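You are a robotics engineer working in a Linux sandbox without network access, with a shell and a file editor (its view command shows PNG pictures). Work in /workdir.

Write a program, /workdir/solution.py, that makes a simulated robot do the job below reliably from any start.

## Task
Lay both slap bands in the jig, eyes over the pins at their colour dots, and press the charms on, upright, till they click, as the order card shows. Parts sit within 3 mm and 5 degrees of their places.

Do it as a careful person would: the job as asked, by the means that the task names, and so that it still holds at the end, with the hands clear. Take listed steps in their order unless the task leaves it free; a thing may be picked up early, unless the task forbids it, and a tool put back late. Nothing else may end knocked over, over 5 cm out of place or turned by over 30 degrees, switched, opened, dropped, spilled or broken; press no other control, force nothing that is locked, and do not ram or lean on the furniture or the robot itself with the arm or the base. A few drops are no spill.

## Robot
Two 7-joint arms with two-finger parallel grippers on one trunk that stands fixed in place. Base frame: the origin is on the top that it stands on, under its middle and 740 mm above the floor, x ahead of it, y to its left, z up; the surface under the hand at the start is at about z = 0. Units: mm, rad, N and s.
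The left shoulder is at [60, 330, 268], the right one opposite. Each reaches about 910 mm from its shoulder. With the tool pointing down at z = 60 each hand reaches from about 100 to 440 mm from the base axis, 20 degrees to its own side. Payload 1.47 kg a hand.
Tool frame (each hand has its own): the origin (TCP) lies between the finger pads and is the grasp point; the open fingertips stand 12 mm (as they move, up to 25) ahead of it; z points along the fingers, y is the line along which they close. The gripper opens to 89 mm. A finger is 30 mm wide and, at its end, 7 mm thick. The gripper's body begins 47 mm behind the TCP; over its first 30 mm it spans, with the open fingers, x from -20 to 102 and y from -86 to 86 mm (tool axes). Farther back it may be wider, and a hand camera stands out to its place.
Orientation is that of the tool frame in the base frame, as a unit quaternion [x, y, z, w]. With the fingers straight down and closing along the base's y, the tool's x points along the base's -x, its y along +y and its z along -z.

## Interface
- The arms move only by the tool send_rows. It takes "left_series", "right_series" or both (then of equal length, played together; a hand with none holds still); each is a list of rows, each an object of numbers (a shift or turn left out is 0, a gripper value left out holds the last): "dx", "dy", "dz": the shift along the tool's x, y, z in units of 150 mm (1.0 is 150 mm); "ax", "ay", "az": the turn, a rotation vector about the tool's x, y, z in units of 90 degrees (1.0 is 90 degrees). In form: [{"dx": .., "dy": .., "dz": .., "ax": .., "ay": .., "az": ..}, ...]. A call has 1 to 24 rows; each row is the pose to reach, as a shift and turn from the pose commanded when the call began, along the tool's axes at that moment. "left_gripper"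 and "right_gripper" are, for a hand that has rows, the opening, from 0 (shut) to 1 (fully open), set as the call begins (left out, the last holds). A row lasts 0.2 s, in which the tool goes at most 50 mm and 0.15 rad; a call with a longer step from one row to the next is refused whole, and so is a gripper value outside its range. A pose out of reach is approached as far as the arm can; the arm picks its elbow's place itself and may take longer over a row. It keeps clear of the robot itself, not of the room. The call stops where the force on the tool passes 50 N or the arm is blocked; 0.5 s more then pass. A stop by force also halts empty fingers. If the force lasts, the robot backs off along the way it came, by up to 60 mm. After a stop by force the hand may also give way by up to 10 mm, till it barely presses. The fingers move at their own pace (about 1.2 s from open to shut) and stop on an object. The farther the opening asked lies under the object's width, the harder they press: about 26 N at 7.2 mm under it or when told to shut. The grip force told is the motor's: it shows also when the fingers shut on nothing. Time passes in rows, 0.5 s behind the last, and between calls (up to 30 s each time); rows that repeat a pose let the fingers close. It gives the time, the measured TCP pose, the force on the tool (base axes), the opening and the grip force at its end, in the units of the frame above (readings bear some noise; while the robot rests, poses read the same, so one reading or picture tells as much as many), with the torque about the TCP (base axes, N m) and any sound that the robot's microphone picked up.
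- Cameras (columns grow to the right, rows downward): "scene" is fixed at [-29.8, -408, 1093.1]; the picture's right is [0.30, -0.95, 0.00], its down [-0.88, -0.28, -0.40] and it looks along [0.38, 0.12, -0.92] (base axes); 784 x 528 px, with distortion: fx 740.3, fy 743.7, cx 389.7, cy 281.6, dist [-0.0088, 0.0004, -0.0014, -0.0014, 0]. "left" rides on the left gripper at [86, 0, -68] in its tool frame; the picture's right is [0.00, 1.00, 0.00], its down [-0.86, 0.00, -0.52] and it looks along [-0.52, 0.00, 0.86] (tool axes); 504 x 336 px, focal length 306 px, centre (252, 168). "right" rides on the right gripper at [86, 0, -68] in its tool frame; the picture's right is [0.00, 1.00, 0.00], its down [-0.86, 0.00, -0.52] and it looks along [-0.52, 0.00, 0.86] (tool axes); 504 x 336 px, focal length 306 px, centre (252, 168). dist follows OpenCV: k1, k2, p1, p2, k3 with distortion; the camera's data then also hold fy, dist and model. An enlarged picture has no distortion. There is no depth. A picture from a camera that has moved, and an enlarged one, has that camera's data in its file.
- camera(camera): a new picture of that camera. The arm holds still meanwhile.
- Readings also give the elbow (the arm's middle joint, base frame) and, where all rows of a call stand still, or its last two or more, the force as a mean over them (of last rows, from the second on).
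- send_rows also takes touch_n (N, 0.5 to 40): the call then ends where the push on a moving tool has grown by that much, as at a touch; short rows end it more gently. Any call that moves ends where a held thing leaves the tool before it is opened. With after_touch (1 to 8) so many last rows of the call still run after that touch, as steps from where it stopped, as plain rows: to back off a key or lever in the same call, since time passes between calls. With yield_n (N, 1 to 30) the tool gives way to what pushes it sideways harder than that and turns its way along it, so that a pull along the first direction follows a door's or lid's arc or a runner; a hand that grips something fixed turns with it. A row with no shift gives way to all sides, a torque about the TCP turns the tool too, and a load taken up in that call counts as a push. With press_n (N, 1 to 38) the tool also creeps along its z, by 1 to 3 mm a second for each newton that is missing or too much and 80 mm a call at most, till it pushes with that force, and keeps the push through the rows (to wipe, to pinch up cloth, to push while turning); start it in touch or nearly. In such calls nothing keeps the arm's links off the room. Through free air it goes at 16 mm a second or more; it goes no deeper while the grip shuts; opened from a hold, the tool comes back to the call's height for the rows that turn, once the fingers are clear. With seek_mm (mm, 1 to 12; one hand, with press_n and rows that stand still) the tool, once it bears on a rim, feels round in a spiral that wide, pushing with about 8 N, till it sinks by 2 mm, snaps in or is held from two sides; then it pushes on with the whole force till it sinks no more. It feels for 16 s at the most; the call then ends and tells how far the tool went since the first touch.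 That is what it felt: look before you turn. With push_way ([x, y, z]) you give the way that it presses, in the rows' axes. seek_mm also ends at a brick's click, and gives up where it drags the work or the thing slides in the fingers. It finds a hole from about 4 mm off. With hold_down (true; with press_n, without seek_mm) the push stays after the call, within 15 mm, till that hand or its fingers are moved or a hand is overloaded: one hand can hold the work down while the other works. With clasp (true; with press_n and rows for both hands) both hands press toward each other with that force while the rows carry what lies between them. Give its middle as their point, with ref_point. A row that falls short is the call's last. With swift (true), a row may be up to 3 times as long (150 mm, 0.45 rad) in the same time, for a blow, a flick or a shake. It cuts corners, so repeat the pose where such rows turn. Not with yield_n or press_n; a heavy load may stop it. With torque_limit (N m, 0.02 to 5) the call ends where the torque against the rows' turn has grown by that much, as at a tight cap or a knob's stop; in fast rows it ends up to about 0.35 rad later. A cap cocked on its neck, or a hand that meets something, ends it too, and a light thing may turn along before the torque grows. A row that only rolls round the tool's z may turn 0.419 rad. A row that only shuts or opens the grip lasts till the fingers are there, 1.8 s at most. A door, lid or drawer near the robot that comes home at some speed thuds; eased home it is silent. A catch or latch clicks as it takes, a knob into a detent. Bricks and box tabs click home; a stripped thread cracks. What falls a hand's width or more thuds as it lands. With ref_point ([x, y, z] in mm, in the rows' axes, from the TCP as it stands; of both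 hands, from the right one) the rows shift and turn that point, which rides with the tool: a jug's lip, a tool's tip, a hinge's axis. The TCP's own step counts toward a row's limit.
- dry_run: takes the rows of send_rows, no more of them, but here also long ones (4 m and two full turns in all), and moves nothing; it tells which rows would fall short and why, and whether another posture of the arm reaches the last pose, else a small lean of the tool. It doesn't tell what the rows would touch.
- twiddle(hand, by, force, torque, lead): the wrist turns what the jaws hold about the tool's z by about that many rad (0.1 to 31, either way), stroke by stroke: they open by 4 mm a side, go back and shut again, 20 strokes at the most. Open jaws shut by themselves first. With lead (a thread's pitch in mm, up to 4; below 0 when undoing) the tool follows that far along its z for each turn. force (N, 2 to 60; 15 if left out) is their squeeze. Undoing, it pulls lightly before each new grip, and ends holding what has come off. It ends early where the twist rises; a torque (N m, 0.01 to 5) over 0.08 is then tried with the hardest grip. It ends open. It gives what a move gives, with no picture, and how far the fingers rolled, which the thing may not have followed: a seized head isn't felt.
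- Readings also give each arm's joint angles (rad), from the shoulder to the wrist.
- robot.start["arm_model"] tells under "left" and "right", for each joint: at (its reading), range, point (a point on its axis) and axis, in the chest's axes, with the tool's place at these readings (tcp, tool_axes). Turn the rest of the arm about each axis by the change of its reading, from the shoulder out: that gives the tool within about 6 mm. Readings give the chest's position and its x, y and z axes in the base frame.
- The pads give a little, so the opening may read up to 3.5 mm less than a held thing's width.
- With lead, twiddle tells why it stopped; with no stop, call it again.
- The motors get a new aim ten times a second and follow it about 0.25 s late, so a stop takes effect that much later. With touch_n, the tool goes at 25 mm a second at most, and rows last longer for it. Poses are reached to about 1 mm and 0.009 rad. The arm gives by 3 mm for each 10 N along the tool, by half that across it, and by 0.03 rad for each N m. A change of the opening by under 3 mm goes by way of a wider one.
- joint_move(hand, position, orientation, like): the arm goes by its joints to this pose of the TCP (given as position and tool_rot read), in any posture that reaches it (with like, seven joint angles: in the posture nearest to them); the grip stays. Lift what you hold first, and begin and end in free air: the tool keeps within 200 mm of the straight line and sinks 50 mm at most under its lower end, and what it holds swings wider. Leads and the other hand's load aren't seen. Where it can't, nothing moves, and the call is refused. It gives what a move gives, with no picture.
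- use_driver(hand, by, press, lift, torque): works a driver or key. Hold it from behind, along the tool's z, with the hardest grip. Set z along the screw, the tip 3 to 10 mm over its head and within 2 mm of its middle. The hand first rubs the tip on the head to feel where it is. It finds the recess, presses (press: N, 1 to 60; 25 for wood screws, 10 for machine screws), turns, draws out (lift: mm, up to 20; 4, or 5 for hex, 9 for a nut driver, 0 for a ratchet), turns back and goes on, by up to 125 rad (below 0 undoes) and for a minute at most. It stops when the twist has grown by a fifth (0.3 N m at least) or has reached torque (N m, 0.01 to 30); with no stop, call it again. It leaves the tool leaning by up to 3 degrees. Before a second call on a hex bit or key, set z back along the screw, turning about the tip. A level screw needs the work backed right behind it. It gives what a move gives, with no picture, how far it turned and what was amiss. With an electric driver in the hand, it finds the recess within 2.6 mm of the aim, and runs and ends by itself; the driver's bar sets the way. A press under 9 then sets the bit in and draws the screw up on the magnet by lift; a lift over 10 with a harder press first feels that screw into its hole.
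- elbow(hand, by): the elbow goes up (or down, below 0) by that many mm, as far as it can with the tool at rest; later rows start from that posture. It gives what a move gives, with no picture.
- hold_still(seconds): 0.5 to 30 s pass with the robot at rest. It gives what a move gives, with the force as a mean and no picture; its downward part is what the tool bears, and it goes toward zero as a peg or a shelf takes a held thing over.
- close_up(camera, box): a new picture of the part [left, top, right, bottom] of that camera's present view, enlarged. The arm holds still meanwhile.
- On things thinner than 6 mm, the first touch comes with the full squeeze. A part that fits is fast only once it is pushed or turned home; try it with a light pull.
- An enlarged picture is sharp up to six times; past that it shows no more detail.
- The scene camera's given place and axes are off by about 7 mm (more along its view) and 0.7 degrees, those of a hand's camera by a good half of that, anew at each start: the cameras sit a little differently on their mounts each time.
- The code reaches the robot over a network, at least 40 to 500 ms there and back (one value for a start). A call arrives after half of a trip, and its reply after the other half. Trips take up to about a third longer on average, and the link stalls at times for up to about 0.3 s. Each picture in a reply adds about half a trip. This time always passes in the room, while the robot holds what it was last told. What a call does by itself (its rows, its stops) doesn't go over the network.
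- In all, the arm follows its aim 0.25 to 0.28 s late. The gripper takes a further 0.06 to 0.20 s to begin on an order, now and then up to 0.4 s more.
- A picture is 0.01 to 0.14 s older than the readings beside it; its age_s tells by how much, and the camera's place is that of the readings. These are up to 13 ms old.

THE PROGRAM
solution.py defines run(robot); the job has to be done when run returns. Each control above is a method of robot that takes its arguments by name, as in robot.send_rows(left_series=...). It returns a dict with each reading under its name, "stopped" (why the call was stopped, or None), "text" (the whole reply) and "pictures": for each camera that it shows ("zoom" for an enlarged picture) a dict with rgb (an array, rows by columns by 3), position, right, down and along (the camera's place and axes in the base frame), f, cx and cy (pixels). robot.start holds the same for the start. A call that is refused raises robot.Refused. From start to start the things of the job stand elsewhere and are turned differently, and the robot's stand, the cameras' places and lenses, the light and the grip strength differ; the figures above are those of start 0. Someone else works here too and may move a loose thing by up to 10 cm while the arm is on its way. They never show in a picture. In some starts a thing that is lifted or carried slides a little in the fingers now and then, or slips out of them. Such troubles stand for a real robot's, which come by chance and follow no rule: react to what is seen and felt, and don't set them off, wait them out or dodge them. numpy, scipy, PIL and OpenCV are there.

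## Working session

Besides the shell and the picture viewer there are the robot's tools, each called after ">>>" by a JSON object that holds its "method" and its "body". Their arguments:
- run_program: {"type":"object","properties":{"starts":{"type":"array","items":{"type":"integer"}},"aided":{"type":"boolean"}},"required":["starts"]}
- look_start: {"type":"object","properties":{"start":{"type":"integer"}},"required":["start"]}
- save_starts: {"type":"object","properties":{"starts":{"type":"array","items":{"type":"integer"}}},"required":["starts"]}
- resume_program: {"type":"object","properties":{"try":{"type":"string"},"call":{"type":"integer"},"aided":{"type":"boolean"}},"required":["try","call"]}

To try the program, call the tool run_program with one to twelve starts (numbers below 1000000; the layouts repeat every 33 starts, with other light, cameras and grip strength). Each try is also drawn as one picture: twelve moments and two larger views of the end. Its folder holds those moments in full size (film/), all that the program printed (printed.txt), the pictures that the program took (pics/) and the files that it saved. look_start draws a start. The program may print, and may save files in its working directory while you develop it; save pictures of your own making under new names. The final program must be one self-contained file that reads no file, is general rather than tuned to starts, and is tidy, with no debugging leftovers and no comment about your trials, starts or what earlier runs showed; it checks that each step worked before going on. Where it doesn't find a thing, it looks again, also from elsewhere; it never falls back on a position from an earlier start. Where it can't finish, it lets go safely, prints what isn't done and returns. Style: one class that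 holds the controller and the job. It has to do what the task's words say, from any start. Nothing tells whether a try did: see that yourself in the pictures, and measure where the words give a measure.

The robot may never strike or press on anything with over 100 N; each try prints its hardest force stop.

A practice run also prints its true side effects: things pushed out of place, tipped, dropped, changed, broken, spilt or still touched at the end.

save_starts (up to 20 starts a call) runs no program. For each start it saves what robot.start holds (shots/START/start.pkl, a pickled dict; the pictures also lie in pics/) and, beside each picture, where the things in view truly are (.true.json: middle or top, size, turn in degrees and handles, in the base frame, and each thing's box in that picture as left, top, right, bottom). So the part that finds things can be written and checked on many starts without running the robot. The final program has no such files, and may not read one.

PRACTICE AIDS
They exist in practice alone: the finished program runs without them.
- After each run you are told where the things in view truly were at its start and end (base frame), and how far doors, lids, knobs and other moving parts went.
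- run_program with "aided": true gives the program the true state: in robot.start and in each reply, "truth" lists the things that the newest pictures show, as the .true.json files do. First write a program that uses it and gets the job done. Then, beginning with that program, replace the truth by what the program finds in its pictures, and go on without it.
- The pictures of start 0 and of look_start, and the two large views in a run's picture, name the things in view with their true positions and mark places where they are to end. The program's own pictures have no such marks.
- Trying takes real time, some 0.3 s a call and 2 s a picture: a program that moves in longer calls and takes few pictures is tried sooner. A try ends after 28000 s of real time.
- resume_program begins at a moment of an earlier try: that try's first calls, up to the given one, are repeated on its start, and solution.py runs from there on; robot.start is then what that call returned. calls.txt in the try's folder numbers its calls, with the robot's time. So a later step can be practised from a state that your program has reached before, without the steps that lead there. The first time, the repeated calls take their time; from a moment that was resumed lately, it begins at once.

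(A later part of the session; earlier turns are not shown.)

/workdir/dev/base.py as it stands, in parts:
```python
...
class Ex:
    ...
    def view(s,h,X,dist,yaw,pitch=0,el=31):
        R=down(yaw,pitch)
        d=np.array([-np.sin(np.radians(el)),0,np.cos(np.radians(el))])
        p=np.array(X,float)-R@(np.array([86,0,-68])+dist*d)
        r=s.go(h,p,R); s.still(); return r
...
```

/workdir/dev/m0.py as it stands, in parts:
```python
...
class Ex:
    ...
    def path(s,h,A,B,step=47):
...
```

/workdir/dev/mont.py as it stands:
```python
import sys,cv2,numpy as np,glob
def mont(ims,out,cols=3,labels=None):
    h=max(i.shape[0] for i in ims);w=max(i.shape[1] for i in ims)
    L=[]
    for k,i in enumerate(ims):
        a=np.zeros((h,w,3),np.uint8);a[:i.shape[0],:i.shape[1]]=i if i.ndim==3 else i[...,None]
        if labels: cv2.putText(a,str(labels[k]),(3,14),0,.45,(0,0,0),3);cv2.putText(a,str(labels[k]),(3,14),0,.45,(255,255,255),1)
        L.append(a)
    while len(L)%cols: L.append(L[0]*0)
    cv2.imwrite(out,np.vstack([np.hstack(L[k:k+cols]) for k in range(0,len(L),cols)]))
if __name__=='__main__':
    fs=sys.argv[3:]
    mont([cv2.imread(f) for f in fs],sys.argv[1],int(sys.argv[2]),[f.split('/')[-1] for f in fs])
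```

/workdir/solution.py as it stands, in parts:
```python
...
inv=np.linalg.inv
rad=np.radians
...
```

View /workdir/v/a.png

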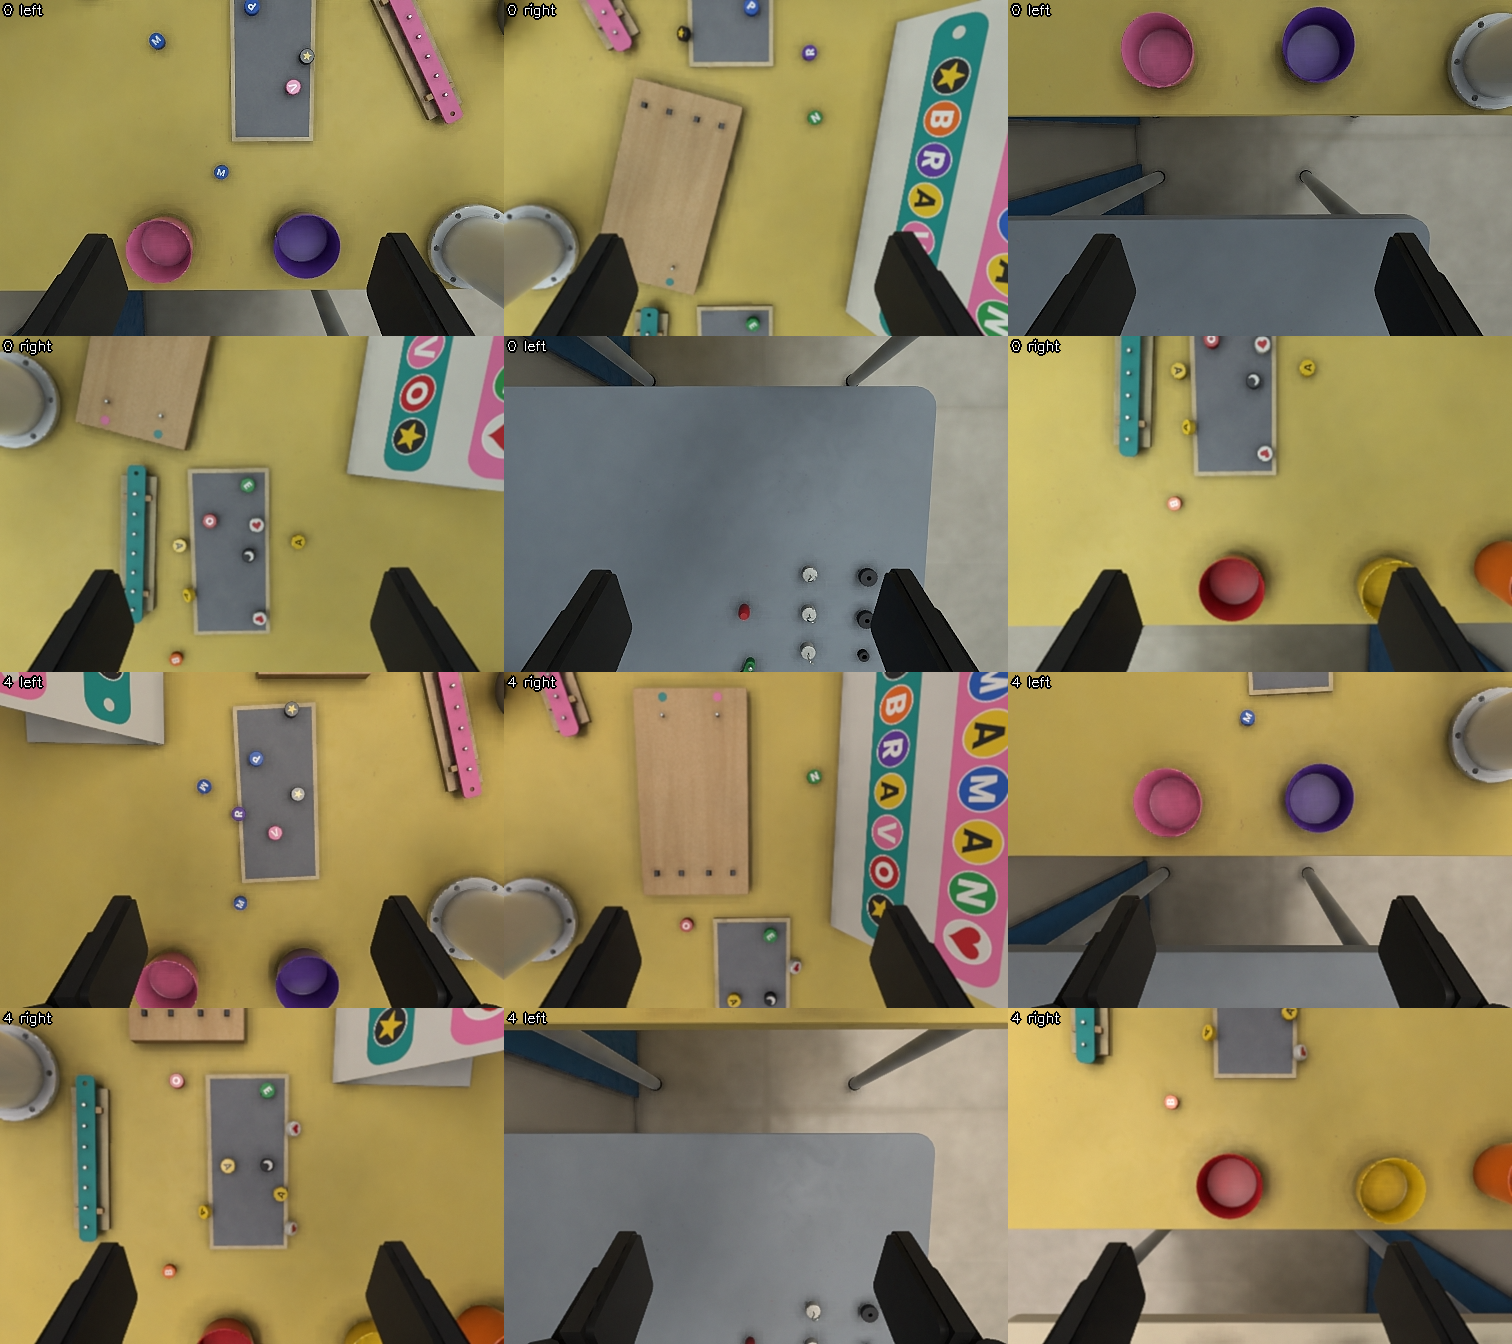

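```bash
cd /workdir; python3 - <<'E'
import pickle,sys,cv2
sys.path.insert(0,'dev')
from mont import mont
ims=[];lab=[]
for s in [6,13,16,19,28,34]:
    S=pickle.load(open(f'runs/010_start{s}/shots.pkl','rb'))
    V=[x for x in S if x['tag']=='survey']
    for k in (4,2,0,1,3,5):
        x=V[k];im=x['pic']['rgb'][...,::-1]
        im=cv2.rotate(im,cv2.ROTATE_90_CLOCKWISE if x['cam']=='left' else cv2.ROTATE_90_COUNTERCLOCKWISE)
        ims.append(cv2.resize(im,None,fx=.62,fy=.62,interpolation=cv2.INTER_AREA));lab.append(f"{s} {x['cam']}")
mont(ims,'v/a.png',6,lab)
E
```

```text
(no output)
```

View /workdir/v/a.png

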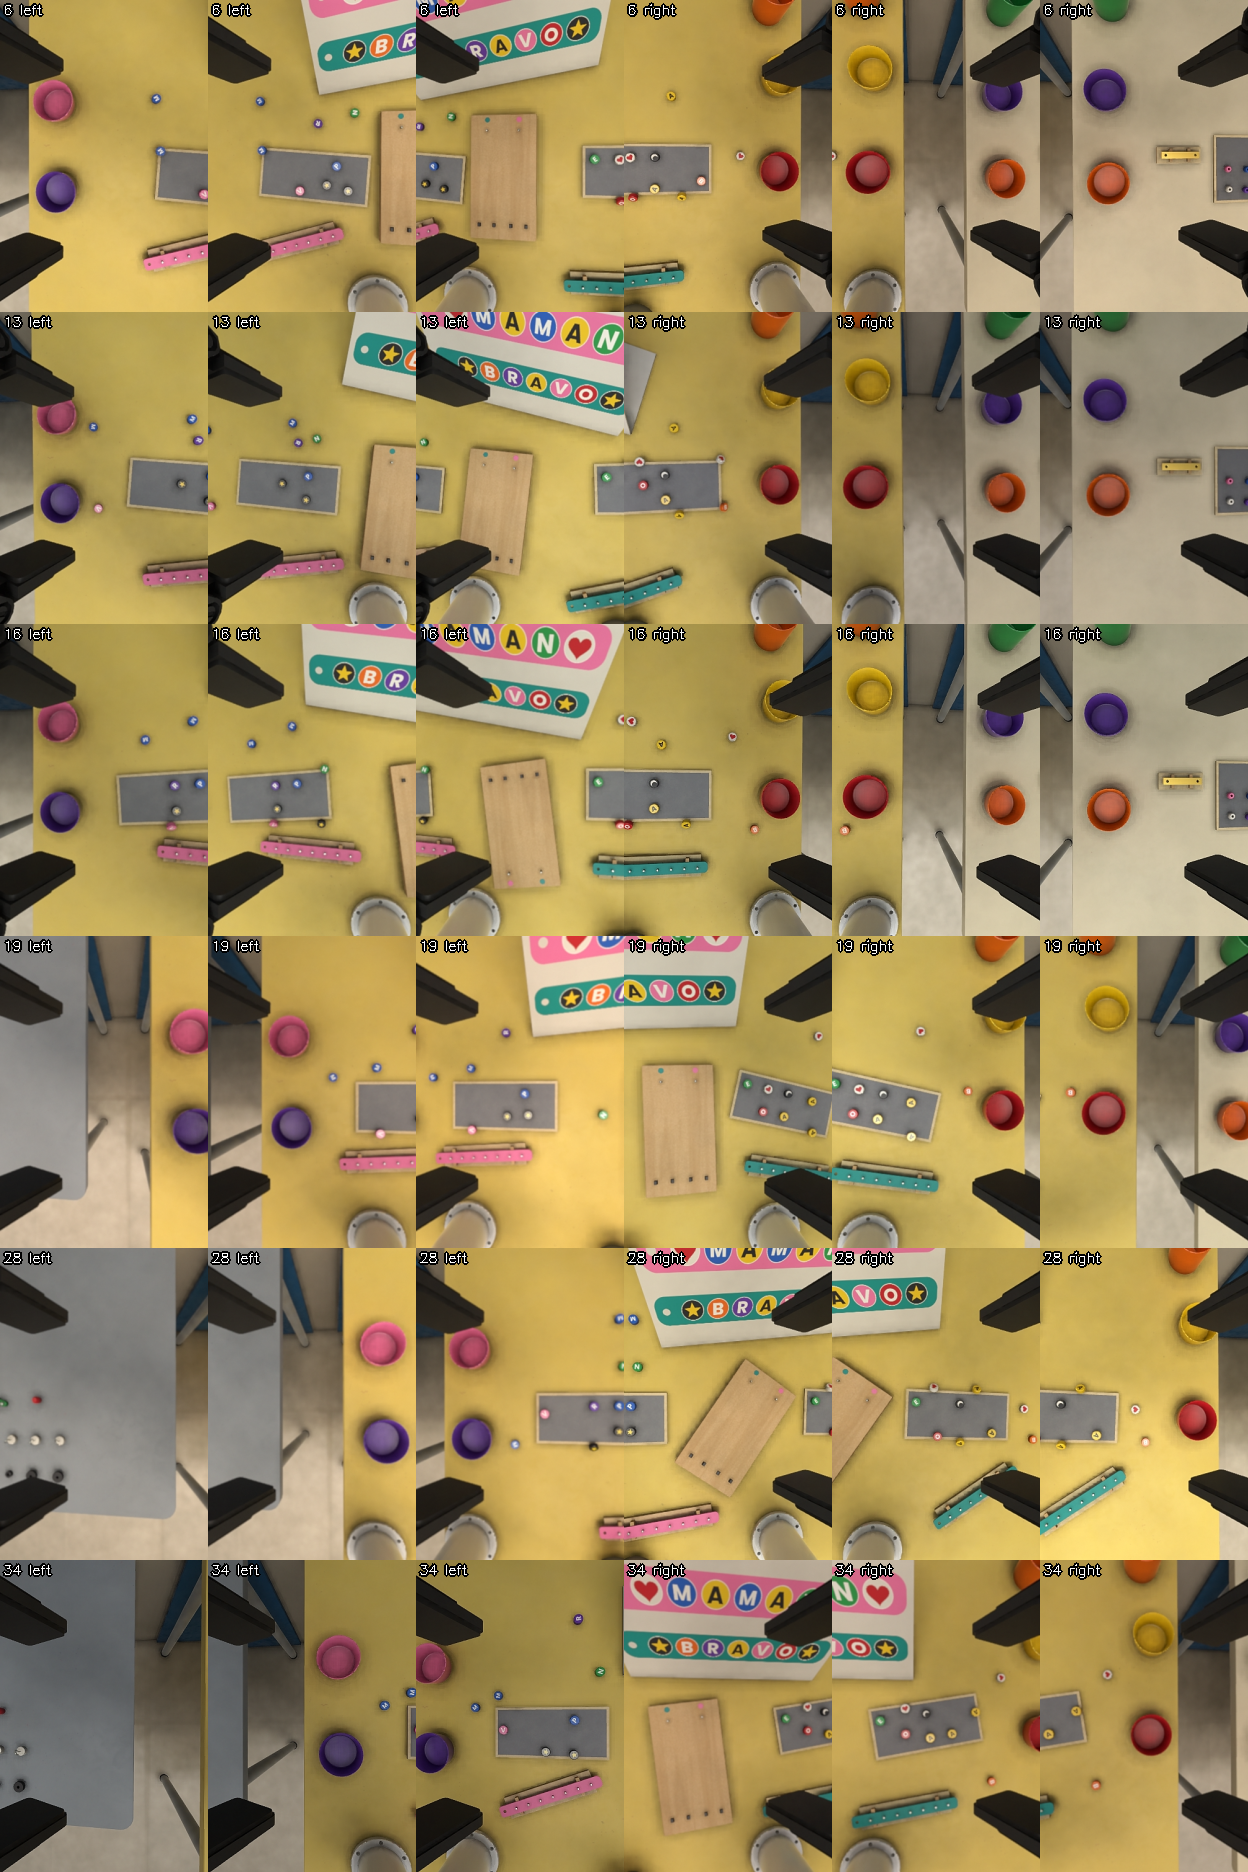

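```bash
cd /workdir; cat dev/geo.py; python3 - <<'E'
import pickle,sys,cv2
sys.path.insert(0,'dev')
from mont import mont
ims=[];lab=[]
for s in [13,19,28]:
    S=pickle.load(open(f'runs/010_start{s}/shots.pkl','rb'))
    V=[x for x in S if x['tag']=='jig'][::3][:2]+[x for x in S if x['tag']=='card']
    for x in V:
        ims.append(x['pic']['rgb'][...,::-1]);lab.append(f"{s} {x['cam']}")
mont(ims,'v/a.png',3,lab)
E
```

```text
import pickle,numpy as np,cv2,sys
from types import SimpleNamespace as NS
from scipy.spatial.transform import Rotation as Rot
from scipy.optimize import least_squares
from scipy.ndimage import gaussian_filter1d
sys.path.insert(0,'/workdir/dev')
from mont import mont
def frame(p):
    T=np.eye(4);T[:3,:3]=Rot.from_rotvec(p[3:]).as_matrix();T[:3,3]=p[:3];return T
def mk(p):
    T=np.eye(4);A=np.array([p['right'],p['down'],p['along']]).T;u,_,v=np.linalg.svd(A);T[:3,:3]=u@v;T[:3,3]=p['position']
    return NS(rgb=p['rgb'],img=p['rgb'].astype(np.float32),T=T,f=p['f'],c=np.array([p['cx'],p['cy']]))
def proj(v,M,X,off=.5):
    q=X@M[:3,:3].T+M[:3,3];return q[:,:2]/q[:,2:]*v.f+v.c-off
def circ(x,y,z,r,n=48):
    a=np.arange(n)*2*np.pi/n;return np.c_[x+r*np.cos(a),y+r*np.sin(a),np.full(n,z)]
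def box(x,y,z,a,b,h):
    return np.array([[x+i*a/2,y+j*b/2,z+k*h] for i in(-1,1) for j in(-1,1) for k in(0,1)],float)
def samples(v,M,V,sp=2):
    u=proj(v,M,V);idx=cv2.convexHull(u.astype(np.float32),returnPoints=False)[:,0];nx=np.roll(idx,-1)
    d=u[nx]-u[idx];L=np.linalg.norm(d,axis=1);cum=np.r_[0,np.cumsum(L)];s=np.arange(0,cum[-1],sp)
    k=np.searchsorted(cum,s,'right')-1;t=(s-cum[k])/L[k];n=np.c_[d[:,1],-d[:,0]][k]/L[k,None]
    return idx[k],nx[k],t,n
def edges(v,u,n,rng):
    s=np.arange(-rng-2,rng+2.01,.5);m=(u[:,None]+n[:,None]*s[None,:,None]).astype(np.float32)
    P=cv2.remap(v.img,m[...,0],m[...,1],cv2.INTER_LINEAR)
    g=np.linalg.norm(gaussian_filter1d(P,1.5,axis=1,order=1),axis=2)*2
    k=4+np.argmax(g[:,4:-4],1);i=np.arange(len(k));a,b,c=g[i,k-1],g[i,k],g[i,k+1]
    d=s[k]+.25*(a-c)/np.minimum(a-2*b+c,-1e-6)
    ok=(b>6)&(b>=a)&(b>=c)&(m.min((1,2))>1)&(m[...,0].max(1)<502)&(m[...,1].max(1)<334)
    return u+n*d[:,None],ok
def jig(g):
    L=[circ(g[0],s*g[1],0,g[2]) for s in(1,-1)]+[box(g[3],s*y,0,g[6],g[7],g[8]) for s in(1,-1) for y in g[4:6]]
    return L+[box(0,0,-20,g[9],g[10],20)]
def band(g):
    L,W,r1,r2,ex,er,th=g
    def rr(z):
        o=[]
        for cx,cy,r,a0 in[(L/2-r2,W/2-r2,r2,0),(-L/2+r1,W/2-r1,r1,90),(-L/2+r1,r1-W/2,r1,180),(L/2-r2,r2-W/2,r2,270)]:
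            a=np.radians(a0+np.arange(0,91,15));o.append(np.c_[cx+r*np.cos(a),cy+r*np.sin(a),a*0+z])
        return np.vstack(o)
    return [np.vstack([rr(-.2),rr(-th)]),circ(ex,0,-th/2,er)]
if __name__=='__main__':
  S=pickle.load(open('runs/006_start9/shots.pkl','rb'));S5=pickle.load(open('runs/005_start9/shots.pkl','rb'))
  VJ=[mk(s['pic']) for s in S[:15]+S5[:8]];VB=[mk(s['pic']) for s in S[27:]+S5[10:13]]
  g0=np.array([-128,36,6,110,19,53.5,9,6.5,5,280,150.]);b0=np.array([230,25,6,9,-104,3.1,3])
  x=np.r_[np.zeros(6),303,-150,20,0,0,-np.pi/2,214,166,19,0,0,np.radians(-87),g0,b0,.5]
  def parts(x): return [(VJ,frame(x[6:12]),jig(x[18:29])),(VB,frame(x[12:18]),band(x[29:36]))]
  for it,rng in enumerate([8,8,6,6,5,4,4,3,3,2,2,2]):
    obs=[]
    for a,(Vs,T,Ls) in enumerate(parts(x)):
        for b,v in enumerate(Vs):
            if it<4 and v.f>400: continue
            M=np.linalg.inv(v.T@frame(x[:6]))@T
            for c,V in enumerate(Ls):
                if (V@M[2,:3]+M[2,3]).min()<20: continue
                i,j,t,n=samples(v,M,V,2 if len(V)!=8 or c<6 else 12)
                u=proj(v,M,V[i]*(1-t[:,None])+V[j]*t[:,None],x[-1]) if False else None
                P=V[i]+(V[j]-V[i])*t[:,None];u=proj(v,M,P,x[-1])
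                q,ok=edges(v,u,n,rng*(1.5 if v.f>400 else 1))
                if ok.any(): obs.append((a,b,c,i[ok],j[ok],t[ok],n[ok],q[ok]))
    def res(x,split=False):
        p=parts(x);F=frame(x[:6]);o=[]
        for a,b,c,i,j,t,n,q in obs:
            v=p[a][0][b];V=p[a][2][c];M=np.linalg.inv(v.T@F)@p[a][1]
            r=((proj(v,M,V[i]+(V[j]-V[i])*t[:,None],x[-1])-q)*n).sum(1)
            o.append(r*(305.6/v.f)**.5*(.3 if (a,c)==(0,6) else 1))
        if split: return o
        return np.r_[np.concatenate(o),(x[18:36]-np.r_[g0,b0])*(.01 if it>3 else 30)]
    x=least_squares(res,x,loss='cauchy',f_scale=rng/8,x_scale='jac',max_nfev=8).x
    print(it,np.median(np.abs(res(x))))
  np.set_printoptions(precision=3,suppress=True)
  print('mount',x[:3],np.degrees(x[3:6]));print('jig',x[6:9],np.degrees(x[9:12]));print('band',x[12:15],np.degrees(x[15:18]));print(x[18:29],x[29:36],x[-1])
  r=res(x,True)
  for a in (0,1):
    for b in range(len([VJ,VB][a])):
        q=[rr for o,rr in zip(obs,r) if o[:2]==(a,b)]
        if q: print(a,b,int([VJ,VB][a][b].f),np.round([np.median(np.abs(z)) for z in q],2))
  pickle.dump(x,open('dev/geo9.pkl','wb'))
```

View /workdir/v/a.png

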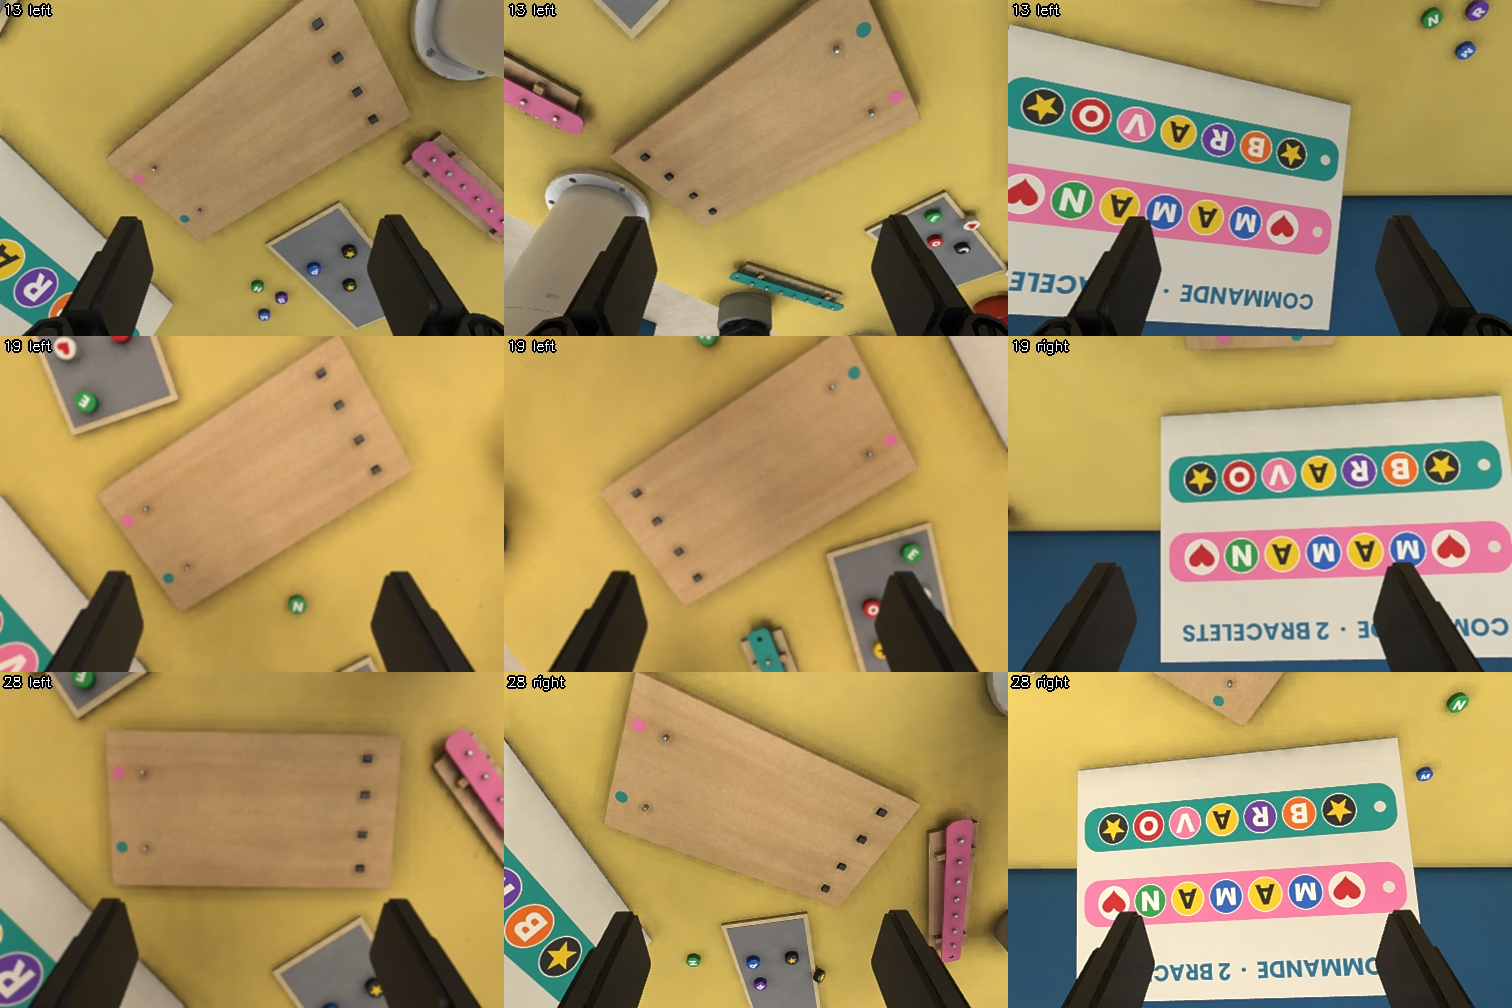

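```bash
cd /workdir; python3 - <<'E'
import pickle,numpy as np,sys
sys.path.insert(0,'dev')
from mont import mont
x=pickle.load(open('dev/geo9.pkl','rb'));np.set_printoptions(precision=3,suppress=True)
print(x[:3],np.degrees(x[3:6]),x[6:9],np.degrees(x[9:12]));print(x[18:29],x[29:36],x[-1])
for r in ['005_start9','006_start9','007_start9']:
    S=pickle.load(open(f'runs/{r}/shots.pkl','rb'));print([(i,s['tag'],int(s['pic']['f'])) for i,s in enumerate(S)])
S=pickle.load(open(f'runs/005_start9/shots.pkl','rb'))[:13]
mont([s['pic']['rgb'][...,::-1] for s in S[1:13]],'v/a.png',3,[s['tag'] for s in S[1:13]])
E
```

```text
[ 0.409  0.693 -0.248] [-0.352  0.048  0.207] [ 301.51  -150.346   20.751] [ -0.15    0.005 -90.102]
[-127.867   36.022    5.901  107.68    19.209   52.796    7.732    7.219
    4.691  278.145  148.19 ] [ 230.047   24.804    6.122    8.444 -104.117    3.099    0.275] 0.5595769713793307
[(0, 'pins', 305), (1, 'pin', 1833), (2, 'pins2', 916), (3, 'pins', 305), (4, 'pin', 1833), (5, 'pin', 1833), (6, 'guides', 305), (7, 'guide', 1833), (8, 'band', 305), (9, 'stud', 1833), (10, 'band', 305), (11, 'stud', 1833), (12, 'eye', 1833), (13, 'M', 1524), (14, 'star', 1532), (15, 'N', 1524), (16, 'card', 305), (17, 'card', 1026), (18, 'card', 1026), (19, 'O', 1509), (20, 'A', 1524), (21, 'heart', 1524), (22, 'B', 1222), (23, 'B', 1222)]
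[(0, 'jig', 305), (1, 'pins', 1222), (2, 'guides', 762), (3, 'jig', 305), (4, 'pins', 1222), (5, 'guides', 766), (6, 'jig', 305), (7, 'pins', 1222), (8, 'guides', 760), (9, 'jig', 305), (10, 'pins', 1222), (11, 'guides', 760), (12, 'jig', 305), (13, 'pins', 1222), (14, 'guides', 762), (15, 'jig', 305), (16, 'pins', 1222), (17, 'guides', 760), (18, 'jig', 305), (19, 'pins', 1222), (20, 'guides', 760), (21, 'band', 305), (22, 'eye', 1222), (23, 'end', 1222), (24, 'band', 305), (25, 'eye', 1222), (26, 'end', 1222), (27, 'band', 305), (28, 'eye', 1222), (29, 'end', 1222), (30, 'band', 305), (31, 'eye', 1222), (32, 'end', 1222), (33, 'band', 305), (34, 'eye', 1222), (35, 'end', 1222)]
[(0, 'over', 305), (1, 'over', 305), (2, 'over', 305), (3, 'over', 305), (4, 'gripped', 305), (5, 'lifted', 305), (6, 'above', 305), (7, 'scene', 2369), (8, 'down', 305), (9, 'laid', 305), (10, 'eye', 1833), (11, 'M', 1222), (12, 'gripM', 305), (13, 'M', 1222), (14, 'overstud', 305), (15, 'M', 1222), (16, 'stud', 1222), (17, 'pressed', 305)]
```

View /workdir/v/a.png

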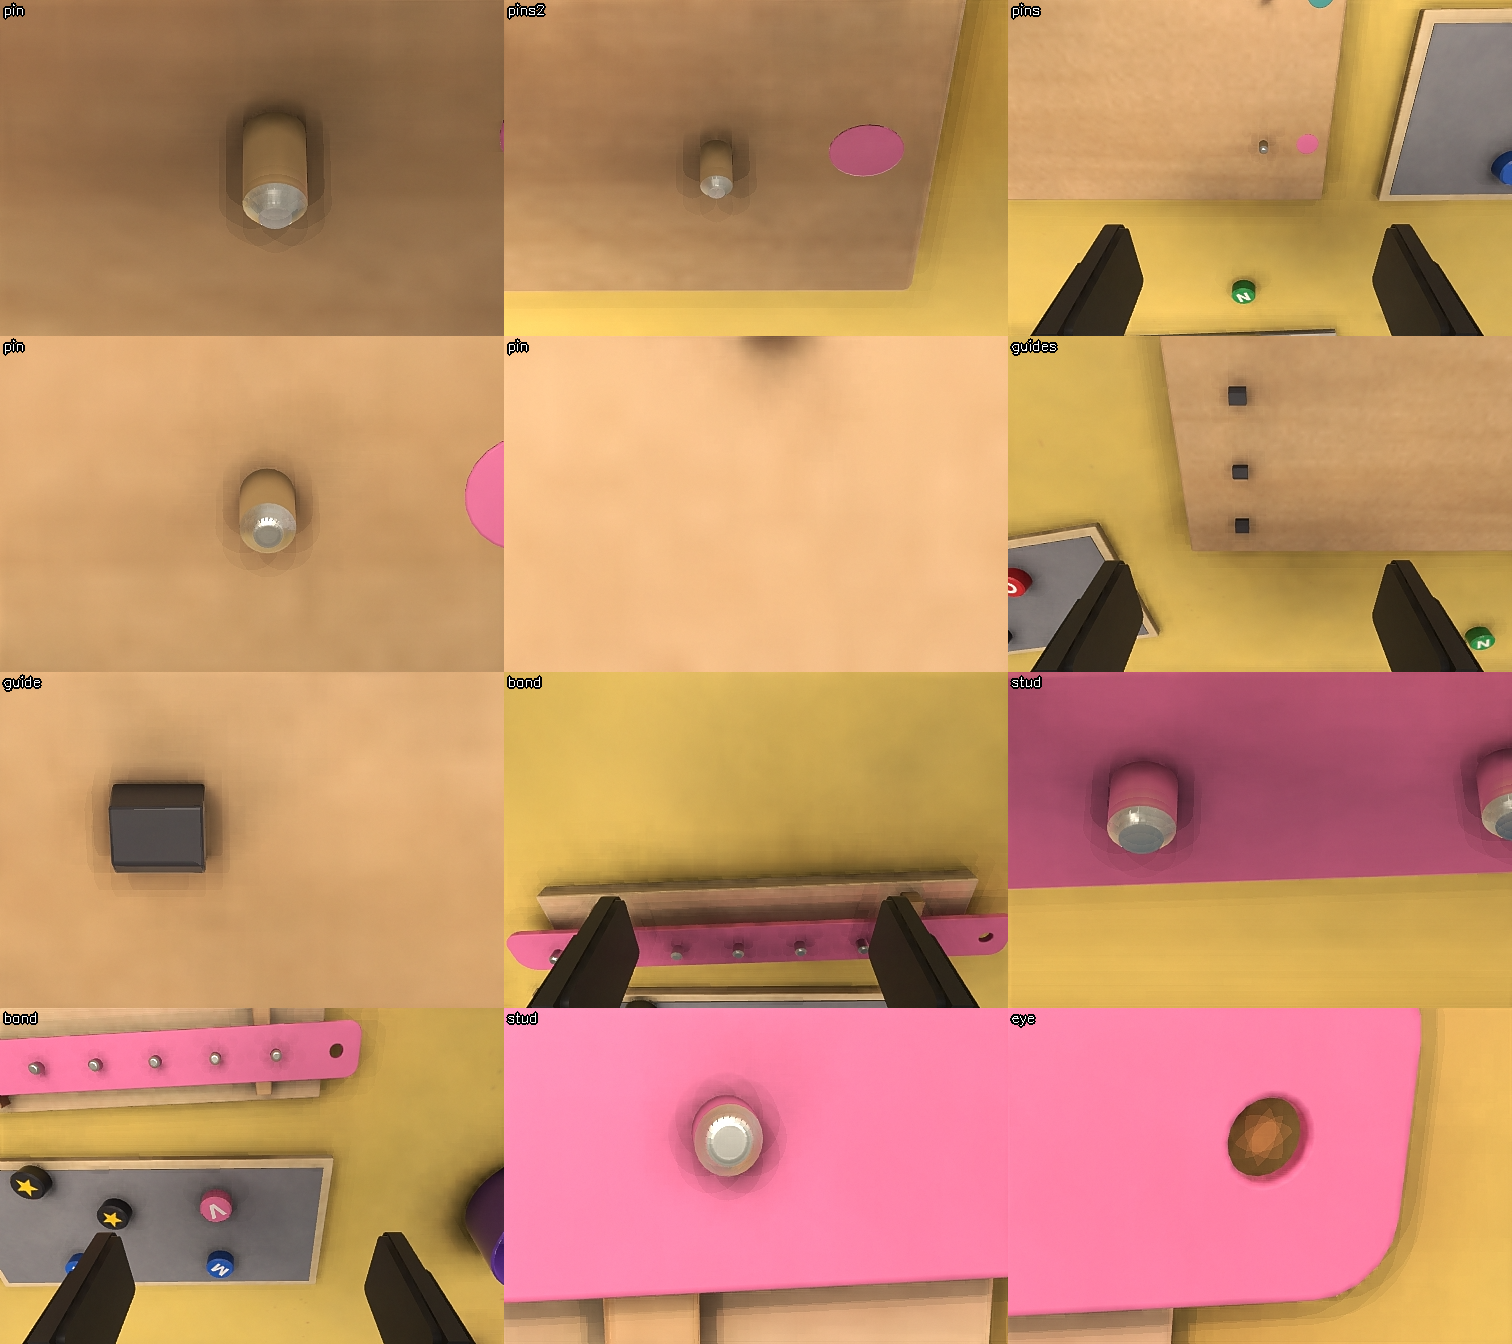

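```bash
mkdir -p /workdir/src; cd /workdir; cp solution.py dev/collect10.py
cat > src/a_head.py <<'E'
"""Lays two slap bands in their jig and presses charms onto them as the order card shows.

Everything is found with the two hand cameras. Lengths are in mm, angles in rad, poses are 4 x 4
matrices in the base frame. The x axis of the jig and of a band runs from the eye to the far end;
the y axis of a charm points to the top of its sign. The origin of each lies in its top face.
"""
from itertools import combinations, product
from types import SimpleNamespace as Thing

import cv2
import numpy as np
from numpy import radians as rad
from numpy.linalg import inv, norm
from scipy import ndimage
from scipy.spatial.transform import Rotation

SIDE = {'left': 1, 'right': -1}
PICTURE = np.array([504, 336])

JIG_TOP = 20.0
LANES = (36.0, -36.0)
EYE_X = -104.0
STUDS_X = -76.0 + 28.0 * np.arange(7)
DOTS = np.array([[-128.0, y, 0.0] for y in LANES])
GUIDES = np.array([[108.0, y + side * 16.8, 2.5] for y in LANES for side in (1, -1)])
BAND_THICK, BAND_WIDTH, REST_TOP = 3.0, 25.0, 16.0
CHARM_THICK, CHARM_WIDTH, BOARD_TOP = 10.0, 20.0, 7.0


# ---------------------------------------------------------------- geometry

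def wrap(angle, period=2 * np.pi):
    return (angle + period / 2) % period - period / 2


def frame(shift=(0, 0, 0), turn=(0, 0, 0)):
    pose = np.eye(4)
    pose[:3, :3] = Rotation.from_rotvec(turn).as_matrix()
    pose[:3, 3] = shift
    return pose


def level(place, yaw):
    return frame(place, (0, 0, yaw))


def tool(place, yaw, pitch=0.0):
    """A tool that points down, with its camera on the side that yaw names."""
    return level(place, yaw) @ frame(turn=(np.pi, 0, 0)) @ frame(turn=(0, pitch, 0))


def heading(pose):
    return np.arctan2(pose[1, 0], pose[0, 0])


def tilt(pose):
    return np.arccos(np.clip(pose[2, 2], -1, 1))


def turn_between(a, b):
    return Rotation.from_matrix(a[:3, :3].T @ b[:3, :3]).as_rotvec()


def carry(pose, points):
    return np.asarray(points, float) @ pose[:3, :3].T + pose[:3, 3]


def raised(pose, by):
    return frame((0, 0, by)) @ pose


def lattice(xs, ys, zs):
    return np.array(list(product(xs, ys, zs)), float)


def ring(x, y, z, radius, angles=np.arange(0, 360, 10)):
    a = rad(angles)
    return np.c_[x + radius * np.cos(a), y + radius * np.sin(a), np.full(len(a), z)]


def tip_reach(opening):
    """How far the fingertips stand ahead of the TCP."""
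    return np.sqrt(55.0 ** 2 - ((opening - 18.0) / 2) ** 2) - 29.6


def finger_corners(opening, side):
    inner, tip = opening / 2, tip_reach(opening)
    return np.vstack([lattice((-15, 15), (side * inner, side * (inner + 7)), [tip]),
                      lattice((-17, 17), (side * inner, side * (inner + 18)), [tip - 28]),
                      lattice((-19, 19), (side * inner, side * (inner + 28)), [tip - 62])])


# ---------------------------------------------------------------- shapes of the parts

def outline(points, hole=False, convex=True, weight=1.0):
    return Thing(points=np.asarray(points, float), sign=-1 if hole else 1, convex=convex, weight=weight)


def band_corners():
    quarter = np.arange(0, 91, 15)
    corners = ((1, 1, 8.5, 0), (-1, 1, 6.0, 90), (-1, -1, 6.0, 180), (1, -1, 8.5, 270))
    return np.vstack([ring(sx * (115 - r), sy * (BAND_WIDTH / 2 - r), z, r, a + quarter)
                      for sx, sy, r, a in corners for z in (-0.3, 0.3 - BAND_THICK)])


def stud_outline(x):
    return outline(np.vstack([ring(x, 0, 3.6, 2.75), ring(x, 0, 5.0, 1.6)]), hole=True)


JIG = Thing(body=lattice(np.arange(-120, 121, 16), (-66, -8, 8, 66), [0]),
            parts=[outline(lattice((-139.7, 139.7), (-74.7, 74.7), (-0.5, -19.5)), weight=0.4)]
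            + [outline(ring(*dot, 6.0), hole=True) for dot in DOTS]
            + [outline(guide + lattice((-3.9, 3.9), (-3.5, 3.5), (-2.5, 2.3)), hole=True) for guide in GUIDES])
BAND = Thing(body=lattice(np.arange(-90, 107, 7), (-7, 7), [0]),
             parts=[outline(band_corners()), outline(ring(EYE_X, 0, -1.5, 3.0), hole=True)]
             + [stud_outline(x) for x in STUDS_X])
E
cat > src/b_vision.py <<'E'


# ---------------------------------------------------------------- pictures

def project(view, points):
    """Pixel places and depths of points given in the base frame."""
    seen = carry(inv(view.eye), points)
    depth = np.maximum(seen[..., 2], 1.0)
    return seen[..., :2] / depth[..., None] * view.f + view.centre, depth


def ground(view, pixels, z):
    """Where the rays of these pixels meet the level z."""
    flat = (np.asarray(pixels, float) - view.centre) / view.f
    rays = np.concatenate([flat, np.ones_like(flat[..., :1])], -1) @ view.eye[:3, :3].T
    return view.eye[:3, 3] + rays * (z - view.eye[2, 3]) / np.minimum(rays[..., 2:], -1e-3)


def sample(image, pixels):
    pixels = np.asarray(pixels, np.float32)
    rows = pixels if pixels.ndim == 3 else pixels.reshape(1, -1, 2)
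    values = cv2.remap(image, rows, None, cv2.INTER_LINEAR)
    return values.reshape(pixels.shape[:-1] + image.shape[2:])


def visible(view, pixels):
    return sample(view.clear, pixels) > 0.99


def hide(view, points, margin=2.0):
    """Leaves the convex body with these corners out of all later measurements in this view."""
    pixels, depth = project(view, points)
    rim = np.vstack([pixels + np.outer(margin * view.f / depth, way) for way in product((-1, 1), repeat=2)])
    cv2.fillConvexPoly(view.clear, cv2.convexHull(np.clip(rim, -3e4, 3e4).astype(np.int32)), 0.0)


def tint(rgb):
    """Colour coordinates in which shade counts for little."""
    rgb = np.asarray(rgb, np.float32) + 10
    total = rgb.sum(-1, keepdims=True)
    return np.concatenate([rgb / total, 0.07 * np.log(total)], -1)


def make_view(picture, correction):
    axes = Rotation.from_matrix(np.c_[picture['right'], picture['down'], picture['along']])
    told = frame(picture['position'], axes.as_rotvec())
    rgb = np.asarray(picture['rgb'], np.float32)
    return Thing(rgb=rgb, tint=tint(cv2.GaussianBlur(rgb, (0, 0), 0.6)), told=told, eye=told @ correction,
                 f=picture['f'], centre=np.array([picture['cx'], picture['cy']]) - 0.5,
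                 clear=np.ones(rgb.shape[:2], np.float32))


def trace(view, pose, part):
    """Points along a part's outline as this view sees it, and its directions there (object frame)."""
    eye = carry(inv(pose), view.eye[:3, 3])
    points = part.points
    if part.convex:
        shadow = (points[:, :2] - eye[:2]) / np.maximum(eye[2] - points[:, 2:], 1.0) * 100
        points = points[cv2.convexHull(shadow.astype(np.float32), returnPoints=False)[:, 0]]
    steps = np.roll(points, -1, 0) - points
    lengths = norm(steps, axis=1) + 1e-9
    run = np.r_[0, np.cumsum(lengths)]
    count = int(np.clip(run[-1] * view.f / norm(eye - points.mean(0)) / 2.5, 12, 240))
    at = (np.arange(count) + 0.5) * run[-1] / count
    index = np.searchsorted(run, at) - 1
    ways = steps[index] / lengths[index, None]
    return points[index] + ways * (at - run[index])[:, None], ways * part.sign


def find_edges(view, pose, model, reach):
    """Looks across the model's outlines, up to reach mm, for the place where its colour ends."""
    pixels, _ = project(view, carry(pose, model.body))
    pixels = pixels[visible(view, pixels)]
    if len(pixels) < 3:
        return None
    colour = np.median(sample(view.tint, pixels), 0)
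    traces = [trace(view, pose, part) for part in model.parts]
    points, ways = (np.vstack(column) for column in zip(*traces))
    parts = np.repeat(np.arange(len(traces)), [len(t[0]) for t in traces])
    pixels, depth = project(view, carry(pose, points))
    along = project(view, carry(pose, points + 0.1 * ways))[0] - pixels
    normals = np.c_[-along[:, 1], along[:, 0]] / (norm(along, axis=1, keepdims=True) + 1e-9)
    scale = view.f / depth
    span = np.maximum(reach * scale, 2.5)
    offsets = np.linspace(-1.4, 1.4, 29)
    lines = pixels[:, None] + normals[:, None] * (span[:, None] * offsets)[..., None]
    keep = visible(view, lines[:, 7:22]).all(1)
    if keep.sum() < 8:
        return None
    foreign = norm(sample(view.tint, lines[keep]) - colour, axis=2)
    rise = ndimage.gaussian_filter1d(np.minimum(foreign, 0.3), 1.3, axis=1, order=1)
    rise *= ndimage.minimum_filter1d(visible(view, lines[keep]), 5, axis=1)
    best = 4 + np.argmax((rise * (1 - 0.3 * offsets ** 2))[:, 4:-4], 1)
    before, peak, after = (rise[np.arange(len(best)), best + k] for k in (-1, 0, 1))
    between = np.clip(0.5 * (before - after) / np.minimum(before - 2 * peak + after, -1e-9), -1, 1)
    found = pixels[keep] + normals[keep] * ((offsets[best] + 0.1 * between) * span[keep])[:, None]
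    return Thing(view=view, points=points[keep], normals=normals[keep], found=found, parts=parts[keep],
                 scale=scale[keep], span=span[keep], sharp=peak > 0.004)


def fit(views, model, guess, spread, reaches=(6, 4, 2.5, 1.5, 1, 0.7), calibrate=False):
    """Fits a part's pose to its outlines in the views.

    spread tells how far the pose may lie from the guess (three shifts and three turns in the part's
    axes, the turns in degrees). With calibrate, the camera's seat on its mount is fitted too.
    The result holds the share of each outline that agrees with the pictures.
    """
    prior = np.r_[spread[:3], rad(spread[3:]), 0.5, [3.0] * 3 * calibrate, [0.01] * 3 * calibrate]
    weights = np.array([part.weight for part in model.parts])
    state = np.zeros(len(prior))

    def unpack(x):
        seat = frame(x[7:10], x[10:]) if calibrate else np.eye(4)
        return guess @ frame(x[:3], x[3:6]), seat

    def misses(x):
        pose, seat = unpack(x)
        result = []
        for e, eye in edges:
            seen = carry(inv(eye @ seat) @ pose, e.points)
            pixels = seen[:, :2] / seen[:, 2:] * e.view.f + e.view.centre
            result.append(((pixels - e.found) * e.normals).sum(1) + x[6])
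        return np.concatenate(result)

    for reach in reaches:
        pose, seat = unpack(state)
        edges = [(find_edges(Thing(**{**vars(v), 'eye': v.eye @ seat}), pose, model, reach), v.eye) for v in views]
        edges = [(e, eye) for e, eye in edges if e]
        if not edges:
            return Thing(pose=guess, seat=np.eye(4), agree=np.zeros(len(weights)), seen=np.zeros(len(weights)), score=0.0)
        parts, scale, span, sharp = (np.concatenate([getattr(e, name) for e, _ in edges])
                                     for name in ('parts', 'scale', 'span', 'sharp'))
        trust = sharp * weights[parts] / (0.8 ** 2 + (0.15 * scale) ** 2)
        miss = misses(state)
        slopes = np.stack([misses(state + 1e-3 * step) - miss for step in np.diag(prior)], 1) * 1e3
        change = np.zeros(len(prior))
        for width in (0.8, 0.4, 0.25, 0.2):
            weight = trust / (1 + ((miss + slopes @ change) / (width * span)) ** 2)
            change = -np.linalg.solve(slopes.T * weight @ slopes + np.eye(len(prior)),
                                      slopes.T * weight @ miss + state / prior)
        state = state + change * prior
    good = sharp & (np.abs(misses(state)) < 0.7 + 0.3 * scale)
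    seen = np.bincount(parts, minlength=len(weights))
    agree = np.bincount(parts, good, len(weights)) / np.maximum(seen, 1)
    pose, seat = unpack(state)
    return Thing(pose=pose, seat=seat, agree=agree, seen=seen, score=float(np.average(agree, weights=np.minimum(seen, 12))))
E
cat > dev/lib.py <<'E'
import sys,pickle,os,glob
sys.path.insert(0,'/workdir/dev')
src=''.join(open(f).read() for f in sorted(glob.glob('/workdir/src/[a-h]_*.py')))
exec(compile(src,'src','exec'),globals())
from mont import mont
np.set_printoptions(precision=2,suppress=True,linewidth=170)
def load(r): return pickle.load(open(f'/workdir/runs/{r}/shots.pkl','rb'))
def toolpose(read,h): return frame(read[h+'_position'],Rotation.from_quat(read[h+'_tool_rot']).as_rotvec())
def vw(s,corr=np.eye(4),fingers=True):
    v=make_view(s['pic'],corr)
    if fingers:
        T=toolpose(s['read'],s['cam'])
        for side in (1,-1): hide(v,carry(T,finger_corners(s['read'][s['cam']+'_width'],side)),3)
    return v
def draw(v,pose=None,model=None,im=None,k=1,col=(0,255,0)):
    if im is None:
        im=(v.rgb[...,::-1]*(0.6+0.4*v.clear[...,None])).astype(np.uint8).copy()
        im=cv2.resize(im,None,fx=k,fy=k,interpolation=cv2.INTER_CUBIC)
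    if model is not None:
        for p in model.parts:
            u,_=project(v,carry(pose,trace(v,pose,p)[0]))
            for x,y in (u+.5)*k:
                if 0<=x<im.shape[1] and 0<=y<im.shape[0]: im[int(y),int(x)]=col
    return im
def six(T): return np.r_[T[:3,3],np.degrees(Rotation.from_matrix(T[:3,:3]).as_rotvec())]
E
cat > dev/t_cal.py <<'E'
from lib import *
import time
out={};ims=[]
for s in [0,4,6,13,16,19,28,34]:
    S=load(f'010_start{s}');j=[t for t in S[0]['read']['truth']+S[1]['read']['truth'] if 'jig' in t['name']][0]
    G=level([j['centre'][0]+3,j['centre'][1]-2,20],rad(j['yaw']+1))
    for h in SIDE:
        V=[vw(x) for x in S if x['tag']=='jig' and x['cam']==h];t=time.time()
        r=fit(V,JIG,G,(10,10,.7,.05,.05,3),(10,8,6,4,3,2,1.5,1),True)
        out[s,h]=r.seat
        for v in V: v.eye=v.told@r.seat
        one=np.array([six(inv(r.pose)@fit([v],JIG,r.pose,(10,10,1,.15,.15,3),(3,2,1)).pose) for v in V])
        print(s,h,len(V),'seat',six(r.seat),'jig',r.pose[:3,3]-[*j['centre'][:2],20],round(np.degrees(wrap(heading(r.pose)-rad(j['yaw']))),2),round(r.score,2),'sd',one.std(0),round(time.time()-t,2))
        if s in(13,19): ims+=[draw(V[0],r.pose,JIG,k=1)]
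pickle.dump(out,open('/workdir/dev/seats.pkl','wb'))
mont(ims,'/workdir/v/a.png',2)
E
cd dev; python3 t_cal.py
```

```text
0 left 4 seat [ 1.71 -0.49  3.31  0.09  0.17  0.1 ] jig [-0.21 -1.36  0.29] -0.36 0.94 sd [0.06 0.18 0.14 0.03 0.03 0.01] 0.22
0 right 5 seat [-0.81 -0.19  1.71 -0.02  0.29  0.12] jig [-0.79 -0.71 -0.78] -0.08 0.85 sd [0.17 0.04 0.22 0.02 0.02 0.05] 0.26
4 left 4 seat [-1.43  1.54 -5.19  0.3  -0.29  0.11] jig [-0.1  -0.9  -0.31] -0.11 0.87 sd [0.06 0.11 0.08 0.02 0.03 0.02] 0.24
4 right 5 seat [-2.04 -2.16 -2.74 -0.12  0.63 -0.08] jig [-0.79 -0.75 -0.51] 0.36 0.8 sd [0.16 0.12 0.22 0.01 0.01 0.04] 0.26
6 left 5 seat [-0.38 -0.25  4.59  0.17 -0.25  0.26] jig [ 0.76 -0.84 -0.57] -0.64 0.87 sd [0.07 0.1  0.17 0.04 0.05 0.09] 0.26
6 right 2 seat [ -0.92  -0.35 -10.13  -0.18  -0.18  -0.07] jig [ 0.03 -0.72 -0.46] -0.14 0.91 sd [0.   0.05 0.23 0.02 0.02 0.05] 0.12
13 left 5 seat [-3.97  2.   -9.29 -0.2   0.21  0.34] jig [-0.21 -0.95 -0.79] 0.42 0.87 sd [0.11 0.36 0.2  0.03 0.04 0.11] 0.26
13 right 3 seat [-1.83 -0.23 -6.83 -0.1   0.14  0.24] jig [-0.33 -0.53 -0.55] 0.52 0.88 sd [0.01 0.08 0.22 0.05 0.02 0.03] 0.15
16 left 5 seat [-1.64  4.63 -0.05 -0.43  0.52 -0.4 ] jig [-0.77 -0.38 -0.15] 0.51 0.81 sd [0.08 0.08 0.09 0.02 0.01 0.05] 0.25
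16 right 5 seat [ 3.02 -3.08 -3.92 -0.29  0.08 -0.69] jig [-0.69  0.16 -0.65] 0.57 0.93 sd [0.16 0.12 0.14 0.02 0.03 0.03] 0.26
19 left 4 seat [-1.57 -2.55 -2.62 -0.08 -0.09  0.23] jig [ 0.75 -0.71  0.07] -0.64 0.65 sd [0.26 0.33 0.37 0.01 0.02 0.05] 0.22
19 right 5 seat [ 2.32  0.81  1.79 -0.4  -0.04  0.22] jig [ 0.27 -0.64 -0.61] -0.52 0.79 sd [0.13 0.11 0.23 0.04 0.02 0.05] 0.26
28 left 3 seat [ 0.08  0.5  -1.44  0.34 -0.23 -0.08] jig [-0.23 -1.63  0.14] -0.1 0.7 sd [0.2  0.08 0.03 0.01 0.02 0.03] 0.16
28 right 4 seat [-1.81 -4.93 -5.41 -0.2   0.11  0.32] jig [-0.75 -0.84 -1.01] -0.0 0.87 sd [0.15 0.22 0.18 0.05 0.03 0.07] 0.22
34 left 3 seat [-2.01  1.97  7.07 -0.11 -0.19 -0.27] jig [-0.6   0.75 -0.08] -0.07 0.95 sd [0.05 0.09 0.1  0.02 0.03 0.03] 0.16
34 right 3 seat [-0.28  0.74 -0.79 -0.16  0.61  0.41] jig [-0.13  0.97 -0.47] -0.23 0.77 sd [0.08 0.07 0.29 0.01 0.01 0.03] 0.16
```

```bash
cd /workdir/dev; cat > t_fin.py <<'E'
from lib import *
seats=pickle.load(open('/workdir/dev/seats.pkl','rb'));ims=[];lab=[]
for s in [4,6,13,34]:
    S=load(f'010_start{s}')
    for x in [x for x in S if x['tag']=='fingers34']+[x for x in S if x['tag']=='survey'][2:3]:
        h=x['cam'];v=vw(x,seats[s,h]);im=draw(v);im=np.clip((v.rgb[...,::-1]/255)**.5*255,0,255).astype(np.uint8).copy()
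        T=toolpose(x['read'],h)
        for side in(1,-1):
            u,_=project(v,carry(T,finger_corners(x['read'][h+'_width'],side)))
            cv2.polylines(im,[cv2.convexHull(u.astype(np.int32))],True,(0,0,255),1)
            for p in u: cv2.circle(im,tuple(int(a) for a in p),2,(0,255,0),-1)
        ims.append(im);lab.append(f'{s} {h}')
mont(ims,'/workdir/v/a.png',3,lab)
E
python3 t_fin.py
```

```text
(no output)
```

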